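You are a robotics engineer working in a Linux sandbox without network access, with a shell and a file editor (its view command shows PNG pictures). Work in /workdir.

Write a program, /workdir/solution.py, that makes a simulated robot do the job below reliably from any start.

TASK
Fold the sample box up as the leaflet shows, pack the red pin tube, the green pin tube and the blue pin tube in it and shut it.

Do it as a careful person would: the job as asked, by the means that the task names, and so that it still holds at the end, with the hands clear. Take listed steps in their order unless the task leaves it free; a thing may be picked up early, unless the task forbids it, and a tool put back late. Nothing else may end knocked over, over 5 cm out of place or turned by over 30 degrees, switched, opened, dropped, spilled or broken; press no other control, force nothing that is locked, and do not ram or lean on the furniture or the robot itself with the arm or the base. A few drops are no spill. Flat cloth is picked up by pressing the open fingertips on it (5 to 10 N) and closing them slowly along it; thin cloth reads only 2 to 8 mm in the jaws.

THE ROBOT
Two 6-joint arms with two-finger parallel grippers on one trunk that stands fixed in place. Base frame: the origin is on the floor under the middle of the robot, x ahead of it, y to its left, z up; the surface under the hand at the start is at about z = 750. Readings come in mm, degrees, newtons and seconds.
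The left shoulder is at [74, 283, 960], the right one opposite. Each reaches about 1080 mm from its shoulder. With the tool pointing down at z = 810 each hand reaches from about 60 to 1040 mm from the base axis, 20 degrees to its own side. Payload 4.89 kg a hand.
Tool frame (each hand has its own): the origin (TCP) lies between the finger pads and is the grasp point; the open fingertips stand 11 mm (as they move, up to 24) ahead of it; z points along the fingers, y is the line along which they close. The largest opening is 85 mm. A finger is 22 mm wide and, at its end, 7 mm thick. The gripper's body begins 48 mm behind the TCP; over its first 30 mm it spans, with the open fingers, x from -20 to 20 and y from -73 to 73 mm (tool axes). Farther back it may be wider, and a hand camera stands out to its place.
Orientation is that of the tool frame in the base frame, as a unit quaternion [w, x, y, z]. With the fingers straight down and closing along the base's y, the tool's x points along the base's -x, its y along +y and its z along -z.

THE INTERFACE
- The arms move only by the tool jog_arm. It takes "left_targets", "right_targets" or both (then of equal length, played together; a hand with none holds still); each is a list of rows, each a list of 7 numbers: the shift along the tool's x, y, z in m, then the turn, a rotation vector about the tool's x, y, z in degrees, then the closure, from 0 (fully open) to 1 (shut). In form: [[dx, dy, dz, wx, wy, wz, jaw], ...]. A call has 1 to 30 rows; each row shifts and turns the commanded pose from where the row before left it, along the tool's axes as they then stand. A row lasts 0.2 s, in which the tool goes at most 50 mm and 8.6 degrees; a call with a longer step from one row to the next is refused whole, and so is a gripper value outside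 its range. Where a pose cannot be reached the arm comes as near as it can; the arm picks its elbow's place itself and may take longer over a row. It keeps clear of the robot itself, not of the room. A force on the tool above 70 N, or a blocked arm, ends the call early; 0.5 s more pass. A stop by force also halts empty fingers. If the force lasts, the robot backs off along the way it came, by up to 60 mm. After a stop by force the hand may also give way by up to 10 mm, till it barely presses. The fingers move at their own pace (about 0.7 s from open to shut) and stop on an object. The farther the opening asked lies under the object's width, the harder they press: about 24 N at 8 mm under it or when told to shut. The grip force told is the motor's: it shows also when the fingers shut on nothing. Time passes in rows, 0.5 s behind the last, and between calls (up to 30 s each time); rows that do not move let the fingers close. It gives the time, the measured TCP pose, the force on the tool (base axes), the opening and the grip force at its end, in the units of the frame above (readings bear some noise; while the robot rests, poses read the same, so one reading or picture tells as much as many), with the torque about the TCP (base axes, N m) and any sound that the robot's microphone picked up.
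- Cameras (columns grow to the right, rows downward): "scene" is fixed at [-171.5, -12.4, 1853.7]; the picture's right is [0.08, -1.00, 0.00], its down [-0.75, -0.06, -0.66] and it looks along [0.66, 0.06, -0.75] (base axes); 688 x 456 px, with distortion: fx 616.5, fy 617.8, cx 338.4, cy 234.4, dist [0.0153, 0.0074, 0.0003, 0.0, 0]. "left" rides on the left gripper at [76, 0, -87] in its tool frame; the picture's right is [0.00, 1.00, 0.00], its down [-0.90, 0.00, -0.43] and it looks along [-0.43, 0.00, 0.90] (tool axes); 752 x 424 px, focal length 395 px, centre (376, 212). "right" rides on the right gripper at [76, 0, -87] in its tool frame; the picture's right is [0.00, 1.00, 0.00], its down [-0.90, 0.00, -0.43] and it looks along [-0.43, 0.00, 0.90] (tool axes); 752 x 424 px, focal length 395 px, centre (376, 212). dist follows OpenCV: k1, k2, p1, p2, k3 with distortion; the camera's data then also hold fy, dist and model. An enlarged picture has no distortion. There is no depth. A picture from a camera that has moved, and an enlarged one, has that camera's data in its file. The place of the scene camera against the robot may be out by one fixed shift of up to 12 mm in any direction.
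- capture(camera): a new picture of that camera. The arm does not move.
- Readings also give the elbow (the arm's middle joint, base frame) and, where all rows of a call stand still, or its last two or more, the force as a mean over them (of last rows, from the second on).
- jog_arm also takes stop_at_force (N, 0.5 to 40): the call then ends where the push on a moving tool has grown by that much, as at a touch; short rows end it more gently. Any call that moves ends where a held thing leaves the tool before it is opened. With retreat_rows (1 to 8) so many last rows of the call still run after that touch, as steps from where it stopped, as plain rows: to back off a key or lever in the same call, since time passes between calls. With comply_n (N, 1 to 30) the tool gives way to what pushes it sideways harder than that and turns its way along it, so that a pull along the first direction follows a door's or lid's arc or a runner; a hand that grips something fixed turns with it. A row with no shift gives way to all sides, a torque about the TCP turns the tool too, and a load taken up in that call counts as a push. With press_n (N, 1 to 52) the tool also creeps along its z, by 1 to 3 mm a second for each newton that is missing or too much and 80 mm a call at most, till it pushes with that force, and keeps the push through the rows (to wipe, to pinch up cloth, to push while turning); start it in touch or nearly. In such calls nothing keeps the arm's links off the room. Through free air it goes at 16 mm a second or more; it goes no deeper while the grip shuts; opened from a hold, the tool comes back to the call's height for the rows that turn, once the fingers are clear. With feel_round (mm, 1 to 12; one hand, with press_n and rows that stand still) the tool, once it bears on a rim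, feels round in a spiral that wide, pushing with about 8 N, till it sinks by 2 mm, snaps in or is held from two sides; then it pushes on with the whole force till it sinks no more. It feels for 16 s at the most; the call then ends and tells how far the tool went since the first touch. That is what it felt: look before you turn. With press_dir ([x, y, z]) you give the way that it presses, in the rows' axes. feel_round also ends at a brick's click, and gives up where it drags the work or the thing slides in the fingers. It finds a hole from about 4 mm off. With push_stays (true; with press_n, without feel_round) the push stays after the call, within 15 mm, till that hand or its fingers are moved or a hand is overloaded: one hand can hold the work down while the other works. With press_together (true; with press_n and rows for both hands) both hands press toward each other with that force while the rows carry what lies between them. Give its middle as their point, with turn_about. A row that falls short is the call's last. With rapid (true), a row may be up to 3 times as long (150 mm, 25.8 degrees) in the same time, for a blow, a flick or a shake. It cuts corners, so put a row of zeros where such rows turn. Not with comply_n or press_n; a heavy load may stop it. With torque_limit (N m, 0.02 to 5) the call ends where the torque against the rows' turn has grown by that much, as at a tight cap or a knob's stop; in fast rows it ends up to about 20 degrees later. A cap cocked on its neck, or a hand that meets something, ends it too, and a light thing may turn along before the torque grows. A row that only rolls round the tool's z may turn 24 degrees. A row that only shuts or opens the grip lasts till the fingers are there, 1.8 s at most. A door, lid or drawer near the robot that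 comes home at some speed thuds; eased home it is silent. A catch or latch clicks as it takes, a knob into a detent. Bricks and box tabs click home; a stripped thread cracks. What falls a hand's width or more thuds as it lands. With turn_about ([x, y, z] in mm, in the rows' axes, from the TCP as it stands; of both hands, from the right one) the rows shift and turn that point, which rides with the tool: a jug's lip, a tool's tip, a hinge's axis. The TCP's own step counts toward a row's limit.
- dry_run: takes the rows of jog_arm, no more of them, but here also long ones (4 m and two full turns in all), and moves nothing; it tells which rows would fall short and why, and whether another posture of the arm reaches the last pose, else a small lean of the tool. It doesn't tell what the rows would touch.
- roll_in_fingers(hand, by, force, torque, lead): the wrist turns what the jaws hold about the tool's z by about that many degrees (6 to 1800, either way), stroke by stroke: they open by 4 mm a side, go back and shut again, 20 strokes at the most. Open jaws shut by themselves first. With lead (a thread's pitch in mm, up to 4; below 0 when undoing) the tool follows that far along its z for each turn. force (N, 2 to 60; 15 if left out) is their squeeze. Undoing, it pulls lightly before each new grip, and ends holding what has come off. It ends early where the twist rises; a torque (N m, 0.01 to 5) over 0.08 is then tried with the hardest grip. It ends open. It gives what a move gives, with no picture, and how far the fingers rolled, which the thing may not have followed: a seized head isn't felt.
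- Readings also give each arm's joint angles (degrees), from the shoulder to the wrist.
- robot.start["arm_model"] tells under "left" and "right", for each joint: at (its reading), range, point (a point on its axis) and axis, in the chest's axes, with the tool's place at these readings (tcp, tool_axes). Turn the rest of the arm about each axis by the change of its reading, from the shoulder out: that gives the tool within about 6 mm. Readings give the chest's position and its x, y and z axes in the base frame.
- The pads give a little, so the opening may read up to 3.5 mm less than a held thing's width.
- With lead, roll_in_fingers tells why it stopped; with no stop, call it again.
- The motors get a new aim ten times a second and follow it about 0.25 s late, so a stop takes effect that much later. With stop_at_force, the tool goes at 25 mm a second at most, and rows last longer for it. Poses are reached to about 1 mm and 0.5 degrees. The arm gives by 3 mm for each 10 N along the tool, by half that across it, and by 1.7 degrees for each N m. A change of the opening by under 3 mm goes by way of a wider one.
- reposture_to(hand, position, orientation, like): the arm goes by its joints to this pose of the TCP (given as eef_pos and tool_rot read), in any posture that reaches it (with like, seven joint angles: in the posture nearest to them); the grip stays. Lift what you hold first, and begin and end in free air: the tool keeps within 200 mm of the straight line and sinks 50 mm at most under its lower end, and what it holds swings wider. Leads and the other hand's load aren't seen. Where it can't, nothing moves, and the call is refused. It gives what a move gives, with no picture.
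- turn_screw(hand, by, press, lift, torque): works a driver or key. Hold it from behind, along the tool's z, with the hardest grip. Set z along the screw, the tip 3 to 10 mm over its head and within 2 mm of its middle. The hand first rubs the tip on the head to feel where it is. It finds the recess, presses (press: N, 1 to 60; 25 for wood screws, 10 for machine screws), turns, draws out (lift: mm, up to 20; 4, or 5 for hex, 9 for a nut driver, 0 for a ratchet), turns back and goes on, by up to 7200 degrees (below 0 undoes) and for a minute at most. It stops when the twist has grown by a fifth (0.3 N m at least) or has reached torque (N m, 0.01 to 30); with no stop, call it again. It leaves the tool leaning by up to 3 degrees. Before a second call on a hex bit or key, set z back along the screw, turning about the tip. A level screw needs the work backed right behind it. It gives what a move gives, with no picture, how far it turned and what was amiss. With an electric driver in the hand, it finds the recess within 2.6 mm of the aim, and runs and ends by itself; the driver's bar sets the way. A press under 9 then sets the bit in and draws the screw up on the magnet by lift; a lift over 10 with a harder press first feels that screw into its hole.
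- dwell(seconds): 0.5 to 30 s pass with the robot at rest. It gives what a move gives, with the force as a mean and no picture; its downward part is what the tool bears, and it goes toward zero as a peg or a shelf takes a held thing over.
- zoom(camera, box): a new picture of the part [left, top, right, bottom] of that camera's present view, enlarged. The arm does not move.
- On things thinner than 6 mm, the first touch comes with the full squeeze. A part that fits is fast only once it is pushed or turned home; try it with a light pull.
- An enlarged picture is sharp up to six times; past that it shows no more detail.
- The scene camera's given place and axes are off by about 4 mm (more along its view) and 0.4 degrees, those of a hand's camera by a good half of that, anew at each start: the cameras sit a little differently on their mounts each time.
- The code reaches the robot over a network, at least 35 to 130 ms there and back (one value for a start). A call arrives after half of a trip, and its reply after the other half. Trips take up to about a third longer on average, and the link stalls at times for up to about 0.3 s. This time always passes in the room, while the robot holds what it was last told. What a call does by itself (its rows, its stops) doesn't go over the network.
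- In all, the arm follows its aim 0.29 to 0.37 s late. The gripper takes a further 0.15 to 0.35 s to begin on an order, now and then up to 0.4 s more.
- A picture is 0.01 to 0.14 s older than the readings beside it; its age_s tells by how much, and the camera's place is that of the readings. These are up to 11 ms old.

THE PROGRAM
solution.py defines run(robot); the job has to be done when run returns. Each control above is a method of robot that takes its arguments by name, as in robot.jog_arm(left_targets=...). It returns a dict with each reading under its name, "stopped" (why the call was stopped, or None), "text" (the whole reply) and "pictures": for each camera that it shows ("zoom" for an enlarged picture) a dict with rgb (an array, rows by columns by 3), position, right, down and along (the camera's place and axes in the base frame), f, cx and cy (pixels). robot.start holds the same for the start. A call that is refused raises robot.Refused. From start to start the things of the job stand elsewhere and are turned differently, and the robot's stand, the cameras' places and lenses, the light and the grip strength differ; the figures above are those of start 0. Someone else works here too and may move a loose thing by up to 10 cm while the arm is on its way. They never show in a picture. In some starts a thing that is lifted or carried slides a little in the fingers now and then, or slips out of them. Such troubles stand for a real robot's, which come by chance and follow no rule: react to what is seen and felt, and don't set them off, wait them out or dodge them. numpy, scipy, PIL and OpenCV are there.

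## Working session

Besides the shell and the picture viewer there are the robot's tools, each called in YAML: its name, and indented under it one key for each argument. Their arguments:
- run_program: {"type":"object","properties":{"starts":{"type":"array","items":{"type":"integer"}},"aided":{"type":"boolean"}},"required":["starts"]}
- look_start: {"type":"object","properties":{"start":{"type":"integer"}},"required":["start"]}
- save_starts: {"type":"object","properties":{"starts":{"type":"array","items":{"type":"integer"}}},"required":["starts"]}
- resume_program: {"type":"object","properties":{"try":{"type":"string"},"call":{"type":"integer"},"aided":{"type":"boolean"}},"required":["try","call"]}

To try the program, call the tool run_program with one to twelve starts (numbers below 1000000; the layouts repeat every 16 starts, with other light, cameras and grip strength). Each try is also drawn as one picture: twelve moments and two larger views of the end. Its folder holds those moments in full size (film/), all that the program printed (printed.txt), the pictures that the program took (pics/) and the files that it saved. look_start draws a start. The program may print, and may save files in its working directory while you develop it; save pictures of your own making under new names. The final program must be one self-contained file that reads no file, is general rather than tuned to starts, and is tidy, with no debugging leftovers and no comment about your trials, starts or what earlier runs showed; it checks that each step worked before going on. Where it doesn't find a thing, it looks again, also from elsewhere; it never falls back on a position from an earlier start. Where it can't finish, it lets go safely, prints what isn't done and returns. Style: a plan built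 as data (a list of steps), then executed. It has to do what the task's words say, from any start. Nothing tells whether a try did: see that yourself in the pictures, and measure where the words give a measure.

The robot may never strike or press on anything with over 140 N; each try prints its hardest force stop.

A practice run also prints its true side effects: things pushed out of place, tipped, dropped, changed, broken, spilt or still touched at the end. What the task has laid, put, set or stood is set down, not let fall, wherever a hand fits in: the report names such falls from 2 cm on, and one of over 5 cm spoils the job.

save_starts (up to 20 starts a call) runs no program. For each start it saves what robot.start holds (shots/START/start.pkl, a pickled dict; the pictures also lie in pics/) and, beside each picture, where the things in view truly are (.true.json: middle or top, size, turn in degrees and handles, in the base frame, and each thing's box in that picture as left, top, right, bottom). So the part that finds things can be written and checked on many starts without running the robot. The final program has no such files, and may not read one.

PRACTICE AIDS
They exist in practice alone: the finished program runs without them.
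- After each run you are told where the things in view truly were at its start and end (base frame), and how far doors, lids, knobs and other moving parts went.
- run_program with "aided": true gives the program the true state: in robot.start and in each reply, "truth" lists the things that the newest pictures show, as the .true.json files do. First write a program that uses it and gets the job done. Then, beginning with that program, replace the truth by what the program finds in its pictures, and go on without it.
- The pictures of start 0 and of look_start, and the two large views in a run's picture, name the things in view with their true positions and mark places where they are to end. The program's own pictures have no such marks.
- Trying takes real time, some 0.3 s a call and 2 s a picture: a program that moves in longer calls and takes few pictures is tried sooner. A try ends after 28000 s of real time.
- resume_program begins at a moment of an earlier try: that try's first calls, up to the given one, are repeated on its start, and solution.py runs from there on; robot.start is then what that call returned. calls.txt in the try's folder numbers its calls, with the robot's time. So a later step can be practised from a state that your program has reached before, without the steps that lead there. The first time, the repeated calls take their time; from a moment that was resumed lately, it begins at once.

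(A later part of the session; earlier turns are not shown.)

run_program:
  starts: [64,65,66,67,68,69,70,71,72,73,74,75]

```text
start 64: the program ran to its end; ended at 1507 s after 740 calls; force stops 0; side effects: none; picture: runs/061_start64/film.png
truly, at the start (base frame, mm): sample box middle [769.0, 74.0, 751.0], turned -62.0 degrees; red pin tube middle [454.0, -95.0, 760.0], turned 59.0 degrees; sample box inside top [771.0, 75.0, 753.0], turned -62.0 degrees; green pin tube middle [482.0, 82.0, 760.0], turned -156.0 degrees; blue pin tube middle [621.0, -139.0, 760.0], turned -85.0 degrees; sample box left front ear middle [647.0, 140.0, 751.0], turned to 0.0 degrees (shut 90.0, open 0.0); sample box left side middle [715.0, 176.0, 751.0], turned to 0.0 degrees (shut 90.0, open 0.0); sample box left back ear middle [781.0, 211.0, 751.0], turned to 0.0 degrees (shut 90.0, open 0.0); sample box front wall middle [702.0, 38.0, 751.0], turned to -0.0 degrees (shut 90.0, open 0.0); sample box wall top middle [683.0, 28.0, 751.0], turned to -0.0 degrees (shut 90.0, open 0.0); sample box inner wall middle [663.0, 17.0, 751.0], turned to 0.0 degrees (shut 90.0, open 0.0); sample box left lid wing middle [851.0, 237.0, 751.0], turned to 0.0 degrees (shut 90.0, open 0.0); sample box right front ear middle [756.0, -64.0, 751.0], turned to 0.0 degrees (shut 90.0, open 0.0); sample box back wall middle [836.0, 110.0, 751.0], turned to -0.0 degrees (shut 90.0, open 0.0)
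truly, at the end (base frame, mm): sample box middle [589.0, 57.0, 751.0], turned -50.0 degrees; sample box inside top [590.0, 58.0, 753.0], turned -50.0 degrees; sample box left lid wing middle [534.0, 130.0, 775.0], turned to 91.7 degrees (shut 90.0, open 0.0); sample box left side middle [527.0, 131.0, 771.0], turned to 89.1 degrees (shut 90.0, open 0.0)
truly, parts that move: sample box left front ear turns from 90 (shut) to 0 (open) degrees: 0 at the start, -27.5 to 154.5 on the way, 89.5 at the end; sample box left side turns from 90 (shut) to 0 (open) degrees: 0 at the start, 0 to 145.6 on the way, 89.1 at the end; sample box left back ear turns from 90 (shut) to 0 (open) degrees: 0 at the start, -27.4 to 166.1 on the way, 89.3 at the end; sample box front wall turns from 90 (shut) to 0 (open) degrees: -0 at the start, -0 to 90.8 on the way, 89.3 at the end; sample box wall top turns from 90 (shut) to 0 (open) degrees: -0 at the start, -0.5 to 85.4 on the way, 81 at the end; sample box inner wall turns from 90 (shut) to 0 (open) degrees: 0 at the start, 0 to 127.3 on the way, 97.8 at the end; sample box left lid wing turns from 90 (shut) to 0 (open) degrees: 0 at the start, 0 to 167.6 on the way, 91.7 at the end; sample box right front ear turns from 90 (shut) to 0 (open) degrees: 0 at the start, -18.7 to 153.5 on the way, 89.5 at the end

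start 65: the program ran to its end; ended at 1555 s after 778 calls; force stops 0; side effects: none; picture: runs/061_start65/film.png
truly, at the start (base frame, mm): sample box middle [801.0, 71.0, 751.0], turned -40.0 degrees; red pin tube middle [547.0, 14.0, 760.0], turned -136.0 degrees; sample box inside top [802.0, 72.0, 753.0], turned -40.0 degrees; green pin tube middle [614.0, -153.0, 760.0], turned 61.0 degrees; blue pin tube middle [589.0, -57.0, 760.0], turned -137.0 degrees; sample box left back ear middle [761.0, 203.0, 751.0], turned to 0.0 degrees (shut 90.0, open 0.0); sample box left lid wing middle [817.0, 252.0, 751.0], turned to 0.0 degrees (shut 90.0, open 0.0); sample box left side middle [712.0, 146.0, 751.0], turned to 0.0 degrees (shut 90.0, open 0.0); sample box left front ear middle [663.0, 87.0, 751.0], turned to 0.0 degrees (shut 90.0, open 0.0); sample box back wall middle [850.0, 128.0, 751.0], turned to -0.0 degrees (shut 90.0, open 0.0); sample box lid middle [895.0, 182.0, 751.0], turned to -0.0 degrees (shut 90.0, open 0.0); sample box lid flap middle [938.0, 232.0, 751.0], turned to 0.0 degrees (shut 90.0, open 0.0); sample box front wall middle [751.0, 13.0, 751.0], turned to -0.0 degrees (shut 90.0, open 0.0); sample box wall top middle [737.0, -4.0, 751.0], turned to -0.0 degrees (shut 90.0, open 0.0); sample box inner wall middle [723.0, -21.0, 751.0], turned to 0.0 degrees (shut 90.0, open 0.0)
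truly, at the end (base frame, mm): sample box inside top [594.0, 63.0, 753.0], turned -47.0 degrees; sample box left lid wing middle [534.0, 132.0, 774.0], turned to 89.4 degrees (shut 90.0, open 0.0); sample box left side middle [527.0, 132.0, 771.0], turned to 89.5 degrees (shut 90.0, open 0.0)
truly, parts that move: sample box left back ear turns from 90 (shut) to 0 (open) degrees: 0 at the start, -24.3 to 169.8 on the way, 89.8 at the end; sample box left lid wing turns from 90 (shut) to 0 (open) degrees: 0 at the start, 0 to 163.3 on the way, 89.4 at the end; sample box left side turns from 90 (shut) to 0 (open) degrees: 0 at the start, 0 to 144.5 on the way, 89.5 at the end; sample box left front ear turns from 90 (shut) to 0 (open) degrees: 0 at the start, -24.3 to 149.9 on the way, 89.5 at the end; sample box back wall turns from 90 (shut) to 0 (open) degrees: -0 at the start, -0.2 to 90.8 on the way, 86.9 at the end; sample box lid turns from 90 (shut) to 0 (open) degrees: -0 at the start, -0.2 to 95.3 on the way, 95.3 at the end; sample box lid flap turns from 90 (shut) to 0 (open) degrees: 0 at the start, 0 to 109.9 on the way, 84 at the end; sample box front wall turns from 90 (shut) to 0 (open) degrees: -0 at the start, -0 to 90.8 on the way, 89.2 at the end

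start 66: the program ran to its end; ended at 1687 s after 796 calls; force stops 0; side effects: none; picture: runs/061_start66/film.png
truly, at the start (base frame, mm): sample box middle [774.0, 191.0, 751.0], turned -92.0 degrees; red pin tube middle [644.0, -185.0, 760.0], turned -102.0 degrees; sample box inside top [776.0, 191.0, 753.0], turned -92.0 degrees; green pin tube middle [721.0, -77.0, 760.0], turned -87.0 degrees; blue pin tube middle [833.0, -149.0, 760.0], turned 14.0 degrees; sample box inner wall middle [654.0, 195.0, 751.0], turned to 0.0 degrees (shut 90.0, open 0.0); sample box wall top middle [676.0, 194.0, 751.0], turned to -0.0 degrees (shut 90.0, open 0.0); sample box front wall middle [698.0, 194.0, 751.0], turned to -0.0 degrees (shut 90.0, open 0.0); sample box left front ear middle [701.0, 309.0, 751.0], turned to 0.0 degrees (shut 90.0, open 0.0); sample box left side middle [778.0, 307.0, 751.0], turned to 0.0 degrees (shut 90.0, open 0.0); sample box right front ear middle [693.0, 78.0, 751.0], turned to 0.0 degrees (shut 90.0, open 0.0); sample box right side middle [770.0, 76.0, 751.0], turned to 0.0 degrees (shut 90.0, open 0.0); sample box back wall middle [850.0, 189.0, 751.0], turned to -0.0 degrees (shut 90.0, open 0.0); sample box left back ear middle [853.0, 304.0, 751.0], turned to 0.0 degrees (shut 90.0, open 0.0); sample box right back ear middle [845.0, 73.0, 751.0], turned to 0.0 degrees (shut 90.0, open 0.0); sample box lid middle [920.0, 186.0, 751.0], turned to -0.0 degrees (shut 90.0, open 0.0)
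truly, at the end (base frame, mm): sample box middle [698.0, -41.0, 751.0], turned 0.0 degrees; sample box inside top [698.0, -39.0, 753.0], turned 0.0 degrees
truly, parts that move: sample box inner wall turns from 90 (shut) to 0 (open) degrees: 0 at the start, 0 to 126.6 on the way, 95.9 at the end; sample box wall top turns from 90 (shut) to 0 (open) degrees: -0 at the start, -0 to 87.9 on the way, 83 at the end; sample box front wall turns from 90 (shut) to 0 (open) degrees: -0 at the start, -0 to 90.8 on the way, 89.2 at the end; sample box left front ear turns from 90 (shut) to 0 (open) degrees: 0 at the start, -21.1 to 150.5 on the way, 89.5 at the end; sample box left side turns from 90 (shut) to 0 (open) degrees: 0 at the start, 0 to 143.3 on the way, 89.5 at the end; sample box right front ear turns from 90 (shut) to 0 (open) degrees: 0 at the start, -12.5 to 154.4 on the way, 89.5 at the end; sample box right side turns from 90 (shut) to 0 (open) degrees: 0 at the start, 0 to 140.2 on the way, 89.5 at the end; sample box back wall turns from 90 (shut) to 0 (open) degrees: -0 at the start, -0.2 to 90.8 on the way, 86.9 at the end

start 67: the program ran to its end; ended at 1541 s after 739 calls; force stops 0; side effects: none; picture: runs/061_start67/film.png
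truly, at the start (base frame, mm): sample box middle [769.0, 234.0, 751.0], turned 62.0 degrees; red pin tube middle [628.0, -8.0, 760.0], turned 48.0 degrees; sample box inside top [767.0, 235.0, 753.0], turned 62.0 degrees; green pin tube middle [490.0, -59.0, 760.0], turned -59.0 degrees; blue pin tube middle [438.0, 95.0, 760.0], turned -150.0 degrees; sample box lid flap middle [582.0, 335.0, 751.0], turned to -0.0 degrees (shut 90.0, open 0.0); sample box lid middle [640.0, 304.0, 751.0], turned to -0.0 degrees (shut 90.0, open 0.0); sample box right lid wing middle [689.0, 398.0, 751.0], turned to 0.0 degrees (shut 90.0, open 0.0); sample box left lid wing middle [588.0, 212.0, 751.0], turned to 0.0 degrees (shut 90.0, open 0.0); sample box back wall middle [702.0, 270.0, 751.0], turned to -0.0 degrees (shut 90.0, open 0.0); sample box right back ear middle [758.0, 371.0, 751.0], turned to 0.0 degrees (shut 90.0, open 0.0); sample box left back ear middle [648.0, 168.0, 751.0], turned to 0.0 degrees (shut 90.0, open 0.0); leaflet middle [827.0, -80.0, 883.0], turned -139.0 degrees; sample box right side middle [824.0, 335.0, 751.0], turned to 0.0 degrees (shut 90.0, open 0.0); sample box left side middle [714.0, 132.0, 751.0], turned to 0.0 degrees (shut 90.0, open 0.0); sample box front wall middle [835.0, 198.0, 751.0], turned to -0.0 degrees (shut 90.0, open 0.0)
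truly, at the end (base frame, mm): sample box inside top [537.0, 102.0, 753.0], turned -48.0 degrees; sample box left lid wing middle [480.0, 172.0, 775.0], turned to 94.9 degrees (shut 90.0, open 0.0); sample box left side middle [472.0, 173.0, 771.0], turned to 89.2 degrees (shut 90.0, open 0.0); sample box lid middle [541.0, 106.0, 788.0], turned to 94.5 degrees (shut 90.0, open 0.0); sample box back wall middle [579.0, 139.0, 771.0], turned to 86.8 degrees (shut 90.0, open 0.0); sample box wall top middle [496.0, 66.0, 790.0], turned to 78.4 degrees (shut 90.0, open 0.0)
truly, parts that move: sample box lid flap turns from 90 (shut) to 0 (open) degrees: -0 at the start, -0 to 111.5 on the way, 84.9 at the end; sample box lid turns from 90 (shut) to 0 (open) degrees: -0 at the start, -0.2 to 94.5 on the way, 94.5 at the end; sample box right lid wing turns from 90 (shut) to 0 (open) degrees: 0 at the start, 0 to 170 on the way, 93.8 at the end; sample box left lid wing turns from 90 (shut) to 0 (open) degrees: 0 at the start, 0 to 170.9 on the way, 94.9 at the end; sample box back wall turns from 90 (shut) to 0 (open) degrees: -0 at the start, -0.1 to 90.8 on the way, 86.8 at the end; sample box right back ear turns from 90 (shut) to 0 (open) degrees: 0 at the start, -12.8 to 165.8 on the way, 89.6 at the end; sample box left back ear turns from 90 (shut) to 0 (open) degrees: 0 at the start, -22.1 to 163.9 on the way, 89.6 at the end; sample box right side turns from 90 (shut) to 0 (open) degrees: 0 at the start, 0 to 140.3 on the way, 89.2 at the end

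start 68: the program ran to its end; ended at 1596 s after 753 calls; force stops 0; side effects: none; picture: runs/061_start68/film.png
truly, at the start (base frame, mm): sample box middle [830.0, 74.0, 751.0], turned 42.0 degrees; red pin tube middle [544.0, -13.0, 760.0], turned -76.0 degrees; sample box inside top [829.0, 75.0, 753.0], turned 42.0 degrees; green pin tube middle [695.0, -208.0, 760.0], turned 88.0 degrees; blue pin tube middle [659.0, -96.0, 760.0], turned -127.0 degrees; sample box lid flap middle [688.0, 232.0, 751.0], turned to 0.0 degrees (shut 90.0, open 0.0); sample box lid middle [732.0, 182.0, 751.0], turned to -0.0 degrees (shut 90.0, open 0.0); sample box left lid wing middle [652.0, 113.0, 751.0], turned to 0.0 degrees (shut 90.0, open 0.0); sample box right lid wing middle [809.0, 255.0, 751.0], turned to 0.0 degrees (shut 90.0, open 0.0); sample box back wall middle [779.0, 130.0, 751.0], turned to -0.0 degrees (shut 90.0, open 0.0); sample box left back ear middle [694.0, 52.0, 751.0], turned to 0.0 degrees (shut 90.0, open 0.0); sample box right back ear middle [866.0, 206.0, 751.0], turned to 0.0 degrees (shut 90.0, open 0.0); sample box left side middle [744.0, -4.0, 751.0], turned to 0.0 degrees (shut 90.0, open 0.0); sample box left front ear middle [795.0, -61.0, 751.0], turned to 0.0 degrees (shut 90.0, open 0.0); sample box right side middle [916.0, 151.0, 751.0], turned to 0.0 degrees (shut 90.0, open 0.0)
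truly, at the end (base frame, mm): sample box middle [612.0, -58.0, 751.0], turned -45.0 degrees; sample box inside top [613.0, -57.0, 753.0], turned -45.0 degrees; sample box wall top middle [574.0, -96.0, 790.0], turned to 83.8 degrees (shut 90.0, open 0.0)
truly, parts that move: sample box lid flap turns from 90 (shut) to 0 (open) degrees: 0 at the start, 0 to 117.8 on the way, 86.2 at the end; sample box lid turns from 90 (shut) to 0 (open) degrees: -0 at the start, -0.1 to 92.9 on the way, 92.9 at the end; sample box left lid wing turns from 90 (shut) to 0 (open) degrees: 0 at the start, 0 to 169.8 on the way, 94 at the end; sample box right lid wing turns from 90 (shut) to 0 (open) degrees: 0 at the start, 0 to 164.9 on the way, 91.5 at the end; sample box back wall turns from 90 (shut) to 0 (open) degrees: -0 at the start, -0.2 to 90.7 on the way, 86.6 at the end; sample box left back ear turns from 90 (shut) to 0 (open) degrees: 0 at the start, -19.6 to 166 on the way, 89.2 at the end; sample box right back ear turns from 90 (shut) to 0 (open) degrees: 0 at the start, -20.3 to 167.1 on the way, 89.3 at the end; sample box left side turns from 90 (shut) to 0 (open) degrees: 0 at the start, 0 to 142.8 on the way, 89.4 at the end

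start 69: the program ran to its end; ended at 1450 s after 684 calls; force stops 0; side effects: none; picture: runs/061_start69/film.png
truly, at the start (base frame, mm): sample box middle [696.0, 151.0, 751.0], turned -46.0 degrees; red pin tube middle [465.0, 55.0, 760.0], turned -128.0 degrees; sample box inside top [698.0, 152.0, 753.0], turned -46.0 degrees; green pin tube middle [546.0, -125.0, 760.0], turned 149.0 degrees; blue pin tube middle [572.0, -50.0, 760.0], turned -54.0 degrees; sample box left side middle [616.0, 234.0, 751.0], turned to 0.0 degrees (shut 90.0, open 0.0); sample box left back ear middle [671.0, 286.0, 751.0], turned to 0.0 degrees (shut 90.0, open 0.0); sample box left front ear middle [561.0, 181.0, 751.0], turned to 0.0 degrees (shut 90.0, open 0.0); sample box left lid wing middle [731.0, 330.0, 751.0], turned to 0.0 degrees (shut 90.0, open 0.0); sample box back wall middle [751.0, 203.0, 751.0], turned to -0.0 degrees (shut 90.0, open 0.0); sample box front wall middle [642.0, 98.0, 751.0], turned to -0.0 degrees (shut 90.0, open 0.0); sample box wall top middle [625.0, 83.0, 751.0], turned to -0.0 degrees (shut 90.0, open 0.0); sample box lid middle [802.0, 252.0, 751.0], turned to -0.0 degrees (shut 90.0, open 0.0); sample box inner wall middle [610.0, 68.0, 751.0], turned to 0.0 degrees (shut 90.0, open 0.0); sample box right front ear middle [721.0, 14.0, 751.0], turned to 0.0 degrees (shut 90.0, open 0.0); sample box lid flap middle [850.0, 297.0, 751.0], turned to 0.0 degrees (shut 90.0, open 0.0)
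truly, at the end (base frame, mm): sample box inside top [581.0, 60.0, 753.0], turned -44.0 degrees; sample box left lid wing middle [518.0, 127.0, 775.0], turned to 92.8 degrees (shut 90.0, open 0.0); sample box left side middle [510.0, 127.0, 771.0], turned to 89.2 degrees (shut 90.0, open 0.0)
truly, parts that move: sample box left side turns from 90 (shut) to 0 (open) degrees: 0 at the start, 0 to 144.2 on the way, 89.2 at the end; sample box left back ear turns from 90 (shut) to 0 (open) degrees: 0 at the start, -23.6 to 163.8 on the way, 89.2 at the end; sample box left front ear turns from 90 (shut) to 0 (open) degrees: 0 at the start, -23.6 to 152 on the way, 89.5 at the end; sample box left lid wing turns from 90 (shut) to 0 (open) degrees: 0 at the start, 0 to 167.2 on the way, 92.8 at the end; sample box back wall turns from 90 (shut) to 0 (open) degrees: -0 at the start, -0.2 to 90.8 on the way, 86.7 at the end; sample box front wall turns from 90 (shut) to 0 (open) degrees: -0 at the start, -0 to 90.8 on the way, 89.2 at the end; sample box wall top turns from 90 (shut) to 0 (open) degrees: -0 at the start, -0 to 87.2 on the way, 84.4 at the end; sample box lid turns from 90 (shut) to 0 (open) degrees: -0 at the start, -0.1 to 94.1 on the way, 94.1 at the end

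start 70: the program ran to its end; ended at 1585 s after 745 calls; force stops 0; side effects: none; picture: runs/061_start70/film.png
truly, at the start (base frame, mm): sample box middle [774.0, 155.0, 751.0], turned -142.0 degrees; red pin tube middle [482.0, -51.0, 760.0], turned 75.0 degrees; sample box inside top [775.0, 154.0, 753.0], turned -142.0 degrees; green pin tube middle [610.0, -60.0, 760.0], turned -143.0 degrees; blue pin tube middle [736.0, -171.0, 760.0], turned -150.0 degrees; sample box inner wall middle [701.0, 250.0, 751.0], turned to 0.0 degrees (shut 90.0, open 0.0); sample box wall top middle [714.0, 233.0, 751.0], turned to -0.0 degrees (shut 90.0, open 0.0); sample box right front ear middle [636.0, 146.0, 751.0], turned to 0.0 degrees (shut 90.0, open 0.0); sample box front wall middle [728.0, 215.0, 751.0], turned to -0.0 degrees (shut 90.0, open 0.0); sample box right side middle [682.0, 85.0, 751.0], turned to 0.0 degrees (shut 90.0, open 0.0); sample box left front ear middle [819.0, 286.0, 751.0], turned to 0.0 degrees (shut 90.0, open 0.0); sample box left side middle [866.0, 226.0, 751.0], turned to 0.0 degrees (shut 90.0, open 0.0); sample box right back ear middle [728.0, 25.0, 751.0], turned to 0.0 degrees (shut 90.0, open 0.0); sample box back wall middle [820.0, 95.0, 751.0], turned to -0.0 degrees (shut 90.0, open 0.0); sample box left back ear middle [911.0, 166.0, 751.0], turned to 0.0 degrees (shut 90.0, open 0.0); sample box right lid wing middle [781.0, -27.0, 751.0], turned to 0.0 degrees (shut 90.0, open 0.0)
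truly, at the end (base frame, mm): sample box middle [611.0, -31.0, 751.0], turned -45.0 degrees; sample box inside top [612.0, -30.0, 753.0], turned -45.0 degrees
truly, parts that move: sample box inner wall turns from 90 (shut) to 0 (open) degrees: 0 at the start, 0 to 123.6 on the way, 94.1 at the end; sample box wall top turns from 90 (shut) to 0 (open) degrees: -0 at the start, -0.6 to 88.4 on the way, 84.8 at the end; sample box right front ear turns from 90 (shut) to 0 (open) degrees: 0 at the start, -23 to 149.1 on the way, 89.5 at the end; sample box front wall turns from 90 (shut) to 0 (open) degrees: -0 at the start, -0 to 90.7 on the way, 89.2 at the end; sample box right side turns from 90 (shut) to 0 (open) degrees: 0 at the start, 0 to 144 on the way, 89.6 at the end; sample box left front ear turns from 90 (shut) to 0 (open) degrees: 0 at the start, -24.2 to 150.8 on the way, 89.5 at the end; sample box left side turns from 90 (shut) to 0 (open) degrees: 0 at the start, 0 to 144.4 on the way, 89.6 at the end; sample box right back ear turns from 90 (shut) to 0 (open) degrees: 0 at the start, -23 to 164.5 on the way, 89.3 at the end

start 71: the program ran to its end; ended at 1578 s after 763 calls; force stops 0; side effects: none; picture: runs/061_start71/film.png
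truly, at the start (base frame, mm): sample box middle [779.0, 189.0, 751.0], turned -141.0 degrees; red pin tube middle [476.0, 39.0, 760.0], turned -165.0 degrees; sample box inside top [780.0, 188.0, 753.0], turned -141.0 degrees; green pin tube middle [583.0, -50.0, 760.0], turned 16.0 degrees; blue pin tube middle [650.0, -162.0, 760.0], turned -142.0 degrees; sample box inner wall middle [704.0, 283.0, 751.0], turned to 0.0 degrees (shut 90.0, open 0.0); sample box right lid wing middle [790.0, 7.0, 751.0], turned to 0.0 degrees (shut 90.0, open 0.0); sample box right back ear middle [736.0, 59.0, 751.0], turned to 0.0 degrees (shut 90.0, open 0.0); sample box wall top middle [718.0, 266.0, 751.0], turned to -0.0 degrees (shut 90.0, open 0.0); sample box front wall middle [732.0, 249.0, 751.0], turned to -0.0 degrees (shut 90.0, open 0.0); sample box left front ear middle [821.0, 321.0, 751.0], turned to 0.0 degrees (shut 90.0, open 0.0); sample box right side middle [689.0, 117.0, 751.0], turned to 0.0 degrees (shut 90.0, open 0.0); sample box right front ear middle [641.0, 177.0, 751.0], turned to 0.0 degrees (shut 90.0, open 0.0); sample box left side middle [870.0, 262.0, 751.0], turned to 0.0 degrees (shut 90.0, open 0.0); sample box lid middle [871.0, 75.0, 751.0], turned to -0.0 degrees (shut 90.0, open 0.0); leaflet middle [993.0, -73.0, 883.0], turned -135.0 degrees
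truly, at the end (base frame, mm): sample box middle [591.0, 47.0, 751.0], turned -44.0 degrees; sample box inside top [593.0, 48.0, 753.0], turned -44.0 degrees; sample box left lid wing middle [529.0, 113.0, 777.0], turned to 94.5 degrees (shut 90.0, open 0.0); sample box left side middle [522.0, 114.0, 771.0], turned to 89.1 degrees (shut 90.0, open 0.0)
truly, parts that move: sample box inner wall turns from 90 (shut) to 0 (open) degrees: 0 at the start, 0 to 126.8 on the way, 93.1 at the end; sample box right lid wing turns from 90 (shut) to 0 (open) degrees: 0 at the start, 0 to 168.4 on the way, 93.1 at the end; sample box right back ear turns from 90 (shut) to 0 (open) degrees: 0 at the start, -14.4 to 167.8 on the way, 89.3 at the end; sample box wall top turns from 90 (shut) to 0 (open) degrees: -0 at the start, -0 to 88.7 on the way, 85.8 at the end; sample box front wall turns from 90 (shut) to 0 (open) degrees: -0 at the start, -0 to 90.8 on the way, 89.2 at the end; sample box left front ear turns from 90 (shut) to 0 (open) degrees: 0 at the start, -25.5 to 151 on the way, 89.5 at the end; sample box right side turns from 90 (shut) to 0 (open) degrees: 0 at the start, 0 to 141.1 on the way, 89.1 at the end; sample box right front ear turns from 90 (shut) to 0 (open) degrees: 0 at the start, -14.4 to 153.5 on the way, 89.5 at the end

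start 72: the program ran to its end; ended at 1654 s after 826 calls; force stops 0; side effects: none; picture: runs/061_start72/film.png
truly, at the start (base frame, mm): sample box middle [818.0, 150.0, 751.0], turned -17.0 degrees; red pin tube middle [557.0, 3.0, 760.0], turned 155.0 degrees; sample box inside top [818.0, 151.0, 753.0], turned -17.0 degrees; green pin tube middle [687.0, 31.0, 760.0], turned -43.0 degrees; blue pin tube middle [717.0, -152.0, 760.0], turned -29.0 degrees; sample box left lid wing middle [761.0, 323.0, 751.0], turned to 0.0 degrees (shut 90.0, open 0.0); sample box left back ear middle [730.0, 256.0, 751.0], turned to 0.0 degrees (shut 90.0, open 0.0); sample box left side middle [707.0, 184.0, 751.0], turned to 0.0 degrees (shut 90.0, open 0.0); sample box lid middle [861.0, 289.0, 751.0], turned to -0.0 degrees (shut 90.0, open 0.0); sample box lid flap middle [881.0, 353.0, 751.0], turned to 0.0 degrees (shut 90.0, open 0.0); sample box back wall middle [840.0, 222.0, 751.0], turned to -0.0 degrees (shut 90.0, open 0.0); sample box left front ear middle [685.0, 111.0, 751.0], turned to 0.0 degrees (shut 90.0, open 0.0)
truly, at the end (base frame, mm): sample box middle [610.0, -20.0, 751.0], turned -47.0 degrees; sample box inside top [611.0, -19.0, 753.0], turned -47.0 degrees
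truly, parts that move: sample box left lid wing turns from 90 (shut) to 0 (open) degrees: 0 at the start, 0 to 170.4 on the way, 94.3 at the end; sample box left back ear turns from 90 (shut) to 0 (open) degrees: 0 at the start, -27.9 to 168.6 on the way, 89.3 at the end; sample box left side turns from 90 (shut) to 0 (open) degrees: 0 at the start, 0 to 146.2 on the way, 91.3 at the end; sample box lid turns from 90 (shut) to 0 (open) degrees: -0 at the start, -0.1 to 95.4 on the way, 95.4 at the end; sample box lid flap turns from 90 (shut) to 0 (open) degrees: 0 at the start, 0 to 108.2 on the way, 83.8 at the end; sample box back wall turns from 90 (shut) to 0 (open) degrees: -0 at the start, -0.1 to 86.9 on the way, 86.9 at the end; sample box left front ear turns from 90 (shut) to 0 (open) degrees: 0 at the start, -27.9 to 151.8 on the way, 89.5 at the end; sample box front wall turns from 90 (shut) to 0 (open) degrees: -0 at the start, -0.1 to 90.7 on the way, 89.2 at the end

start 73: the program ran to its end; ended at 1545 s after 730 calls; force stops 0; side effects: none; picture: runs/061_start73/film.png
truly, at the start (base frame, mm): sample box middle [759.0, 125.0, 751.0], turned -41.0 degrees; red pin tube middle [641.0, -198.0, 760.0], turned 42.0 degrees; sample box inside top [760.0, 126.0, 753.0], turned -41.0 degrees; green pin tube middle [420.0, 26.0, 760.0], turned -129.0 degrees; blue pin tube middle [544.0, -150.0, 760.0], turned -153.0 degrees; sample box left back ear middle [720.0, 257.0, 751.0], turned to 0.0 degrees (shut 90.0, open 0.0); sample box left side middle [671.0, 200.0, 751.0], turned to 0.0 degrees (shut 90.0, open 0.0); sample box left lid wing middle [776.0, 306.0, 751.0], turned to 0.0 degrees (shut 90.0, open 0.0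); sample box left front ear middle [622.0, 141.0, 751.0], turned to 0.0 degrees (shut 90.0, open 0.0); sample box back wall middle [809.0, 182.0, 751.0], turned to -0.0 degrees (shut 90.0, open 0.0); sample box lid middle [854.0, 236.0, 751.0], turned to -0.0 degrees (shut 90.0, open 0.0); sample box front wall middle [710.0, 67.0, 751.0], turned to -0.0 degrees (shut 90.0, open 0.0); sample box wall top middle [696.0, 50.0, 751.0], turned to -0.0 degrees (shut 90.0, open 0.0); sample box inner wall middle [681.0, 33.0, 751.0], turned to 0.0 degrees (shut 90.0, open 0.0); sample box lid flap middle [897.0, 286.0, 751.0], turned to 0.0 degrees (shut 90.0, open 0.0); sample box right back ear middle [896.0, 107.0, 751.0], turned to 0.0 degrees (shut 90.0, open 0.0)
truly, at the end (base frame, mm): sample box middle [594.0, 15.0, 751.0], turned -49.0 degrees; sample box inside top [595.0, 16.0, 753.0], turned -49.0 degrees
truly, parts that move: sample box left back ear turns from 90 (shut) to 0 (open) degrees: 0 at the start, -13.1 to 164.8 on the way, 89.3 at the end; sample box left side turns from 90 (shut) to 0 (open) degrees: 0 at the start, 0 to 140.4 on the way, 89.3 at the end; sample box left lid wing turns from 90 (shut) to 0 (open) degrees: 0 at the start, 0 to 167.4 on the way, 92.1 at the end; sample box left front ear turns from 90 (shut) to 0 (open) degrees: 0 at the start, -13.1 to 153.2 on the way, 89.5 at the end; sample box back wall turns from 90 (shut) to 0 (open) degrees: -0 at the start, -0.2 to 90.7 on the way, 87.4 at the end; sample box lid turns from 90 (shut) to 0 (open) degrees: -0 at the start, -0.1 to 94.6 on the way, 94.6 at the end; sample box front wall turns from 90 (shut) to 0 (open) degrees: -0 at the start, -0.1 to 92 on the way,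 89.2 at the end; sample box wall top turns from 90 (shut) to 0 (open) degrees: -0 at the start, -0 to 86.6 on the way, 84 at the end

start 74: the program ran to its end; ended at 1554 s after 746 calls; force stops 0; side effects: none; picture: runs/061_start74/film.png
truly, at the start (base frame, mm): sample box middle [832.0, 193.0, 751.0], turned 125.0 degrees; red pin tube middle [439.0, -55.0, 760.0], turned -96.0 degrees; sample box inside top [831.0, 192.0, 753.0], turned 125.0 degrees; green pin tube middle [563.0, -91.0, 760.0], turned 65.0 degrees; blue pin tube middle [686.0, -136.0, 760.0], turned 73.0 degrees; leaflet middle [877.0, -191.0, 883.0], turned -134.0 degrees; sample box right side middle [765.0, 287.0, 751.0], turned to 0.0 degrees (shut 90.0, open 0.0); sample box right back ear middle [704.0, 243.0, 751.0], turned to 0.0 degrees (shut 90.0, open 0.0); sample box right front ear middle [828.0, 331.0, 751.0], turned to 0.0 degrees (shut 90.0, open 0.0); sample box right lid wing middle [650.0, 193.0, 751.0], turned to 0.0 degrees (shut 90.0, open 0.0); sample box back wall middle [771.0, 149.0, 751.0], turned to -0.0 degrees (shut 90.0, open 0.0); sample box front wall middle [894.0, 237.0, 751.0], turned to -0.0 degrees (shut 90.0, open 0.0); sample box left lid wing middle [772.0, 21.0, 751.0], turned to 0.0 degrees (shut 90.0, open 0.0)
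truly, at the end (base frame, mm): sample box middle [595.0, 51.0, 751.0], turned -43.0 degrees; sample box inside top [596.0, 52.0, 753.0], turned -43.0 degrees; sample box left lid wing middle [531.0, 117.0, 775.0], turned to 93.8 degrees (shut 90.0, open 0.0); sample box left side middle [524.0, 117.0, 771.0], turned to 89.3 degrees (shut 90.0, open 0.0)
truly, parts that move: sample box right side turns from 90 (shut) to 0 (open) degrees: 0 at the start, 0 to 141.1 on the way, 89.3 at the end; sample box right back ear turns from 90 (shut) to 0 (open) degrees: 0 at the start, -14.5 to 167 on the way, 89.2 at the end; sample box right front ear turns from 90 (shut) to 0 (open) degrees: 0 at the start, -14.5 to 151.9 on the way, 89.5 at the end; sample box right lid wing turns from 90 (shut) to 0 (open) degrees: 0 at the start, 0 to 168.7 on the way, 93.6 at the end; sample box back wall turns from 90 (shut) to 0 (open) degrees: -0 at the start, -0.2 to 90.8 on the way, 86.7 at the end; sample box front wall turns from 90 (shut) to 0 (open) degrees: -0 at the start, -0.1 to 90.8 on the way, 89.2 at the end; sample box left lid wing turns from 90 (shut) to 0 (open) degrees: 0 at the start, 0 to 169.2 on the way, 93.8 at the end; sample box lid turns from 90 (shut) to 0 (open) degrees: -0 at the start, -0.1 to 94.3 on the way, 94.3 at the end

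start 75: the program ran to its end; ended at 1453 s after 695 calls; force stops 0; side effects: none; picture: runs/061_start75/film.png
truly, at the start (base frame, mm): sample box middle [709.0, 164.0, 751.0], turned -62.0 degrees; red pin tube middle [387.0, -36.0, 760.0], turned -78.0 degrees; sample box inside top [710.0, 165.0, 753.0], turned -62.0 degrees; green pin tube middle [541.0, 5.0, 760.0], turned -25.0 degrees; blue pin tube middle [582.0, -193.0, 760.0], turned 128.0 degrees; sample box left back ear middle [721.0, 301.0, 751.0], turned to 0.0 degrees (shut 90.0, open 0.0); sample box left side middle [655.0, 266.0, 751.0], turned to 0.0 degrees (shut 90.0, open 0.0); sample box left lid wing middle [791.0, 327.0, 751.0], turned to 0.0 degrees (shut 90.0, open 0.0); sample box back wall middle [776.0, 199.0, 751.0], turned to -0.0 degrees (shut 90.0, open 0.0); sample box left front ear middle [587.0, 230.0, 751.0], turned to 0.0 degrees (shut 90.0, open 0.0); sample box lid middle [838.0, 232.0, 751.0], turned to -0.0 degrees (shut 90.0, open 0.0); sample box front wall middle [642.0, 129.0, 751.0], turned to -0.0 degrees (shut 90.0, open 0.0); sample box wall top middle [622.0, 118.0, 751.0], turned to -0.0 degrees (shut 90.0, open 0.0); leaflet middle [857.0, -58.0, 883.0], turned -141.0 degrees; sample box inner wall middle [602.0, 108.0, 751.0], turned to 0.0 degrees (shut 90.0, open 0.0); sample box lid flap middle [897.0, 263.0, 751.0], turned to 0.0 degrees (shut 90.0, open 0.0)
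truly, at the end (base frame, mm): sample box inside top [539.0, 106.0, 753.0], turned -50.0 degrees; sample box left lid wing middle [483.0, 178.0, 774.0], turned to 94.2 degrees (shut 90.0, open 0.0); sample box left side middle [476.0, 179.0, 771.0], turned to 89.4 degrees (shut 90.0, open 0.0); sample box lid middle [543.0, 110.0, 788.0], turned to 95.0 degrees (shut 90.0, open 0.0); sample box back wall middle [582.0, 142.0, 771.0], turned to 86.9 degrees (shut 90.0, open 0.0); sample box wall top middle [496.0, 71.0, 790.0], turned to 84.5 degrees (shut 90.0, open 0.0)
truly, parts that move: sample box left back ear turns from 90 (shut) to 0 (open) degrees: 0 at the start, -22.4 to 166.1 on the way, 89.5 at the end; sample box left side turns from 90 (shut) to 0 (open) degrees: 0 at the start, 0 to 143.8 on the way, 89.4 at the end; sample box left lid wing turns from 90 (shut) to 0 (open) degrees: 0 at the start, -0.1 to 170.2 on the way, 94.2 at the end; sample box back wall turns from 90 (shut) to 0 (open) degrees: -0 at the start, -0.2 to 90.7 on the way, 86.9 at the end; sample box left front ear turns from 90 (shut) to 0 (open) degrees: 0 at the start, -22.4 to 153.5 on the way, 89.5 at the end; sample box lid turns from 90 (shut) to 0 (open) degrees: -0 at the start, -0.2 to 95 on the way, 95 at the end; sample box front wall turns from 90 (shut) to 0 (open) degrees: -0 at the start, -0.1 to 90.8 on the way, 89.2 at the end; sample box wall top turns from 90 (shut) to 0 (open) degrees: -0 at the start, -0 to 89 on the way, 84.5 at the end
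```

```bash
cd /workdir/dev; cat sm; ./sm '061*'
```

```text
#!/usr/bin/env python3
"""compact summary: steps with more than one look, troubles"""
import sys,glob,re
for d in sorted(glob.glob('/workdir/runs/'+sys.argv[1])):
    try: t=open(d+'/log.txt').read()
    except Exception as e: print(d,'no log'); continue
    out=[]
    for blk in t.split('## ')[1:]:
        L=blk.splitlines(); call,name=L[0].split(' ',1)
        n=sum(l.strip().startswith('look') for l in L); tr=[l.split(': ',1)[1][:60] for l in L if l.startswith(name+':')]
        bad=sum(l.strip().startswith('look') and 'False' in l for l in L)
        if n>1+name.startswith('find') or tr: out.append(f"[{call} {' '.join(w for w in name.split() if w not in('the','fold','up','in'))[:22]} x{n}{' unrec%d'%bad if bad else ''}{' '+'; '.join(tr) if tr else ''}]")
    nd=re.findall(r'not done: (.*)',t); ts=re.findall(r' t(\d+) ',t)
    print(d.split('/')[-1],'t'+(ts[-1] if ts else '?'),'CRASH '+t.strip().splitlines()[-1] if 'Traceback' in t else 'FAIL at '+nd[0][:30] if nd else 'ok',' '.join(out))
061_start64 t1497 ok [94 bring tray within reac x2]
061_start65 t1546 ok [88 bring tray within reac x2]
061_start66 t1678 ok [98 bring tray within reac x2] [344 roll front wall over e x2]
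061_start67 t1531 ok [78 bring tray within reac x2]
061_start68 t1587 ok [105 bring tray within reac x2]
061_start69 t1440 ok 
061_start70 t1574 ok [101 bring tray within reac x2]
061_start71 t1571 ok [93 bring tray within reac x2]
061_start72 t1644 ok [87 bring tray within reac x2] [399 pack red pin tube x2] [732 raise lid x2]
061_start73 t1533 ok [452 pack blue pin tube x2]
061_start74 t1544 ok [88 bring tray within reac x2]
061_start75 t1444 ok 
```

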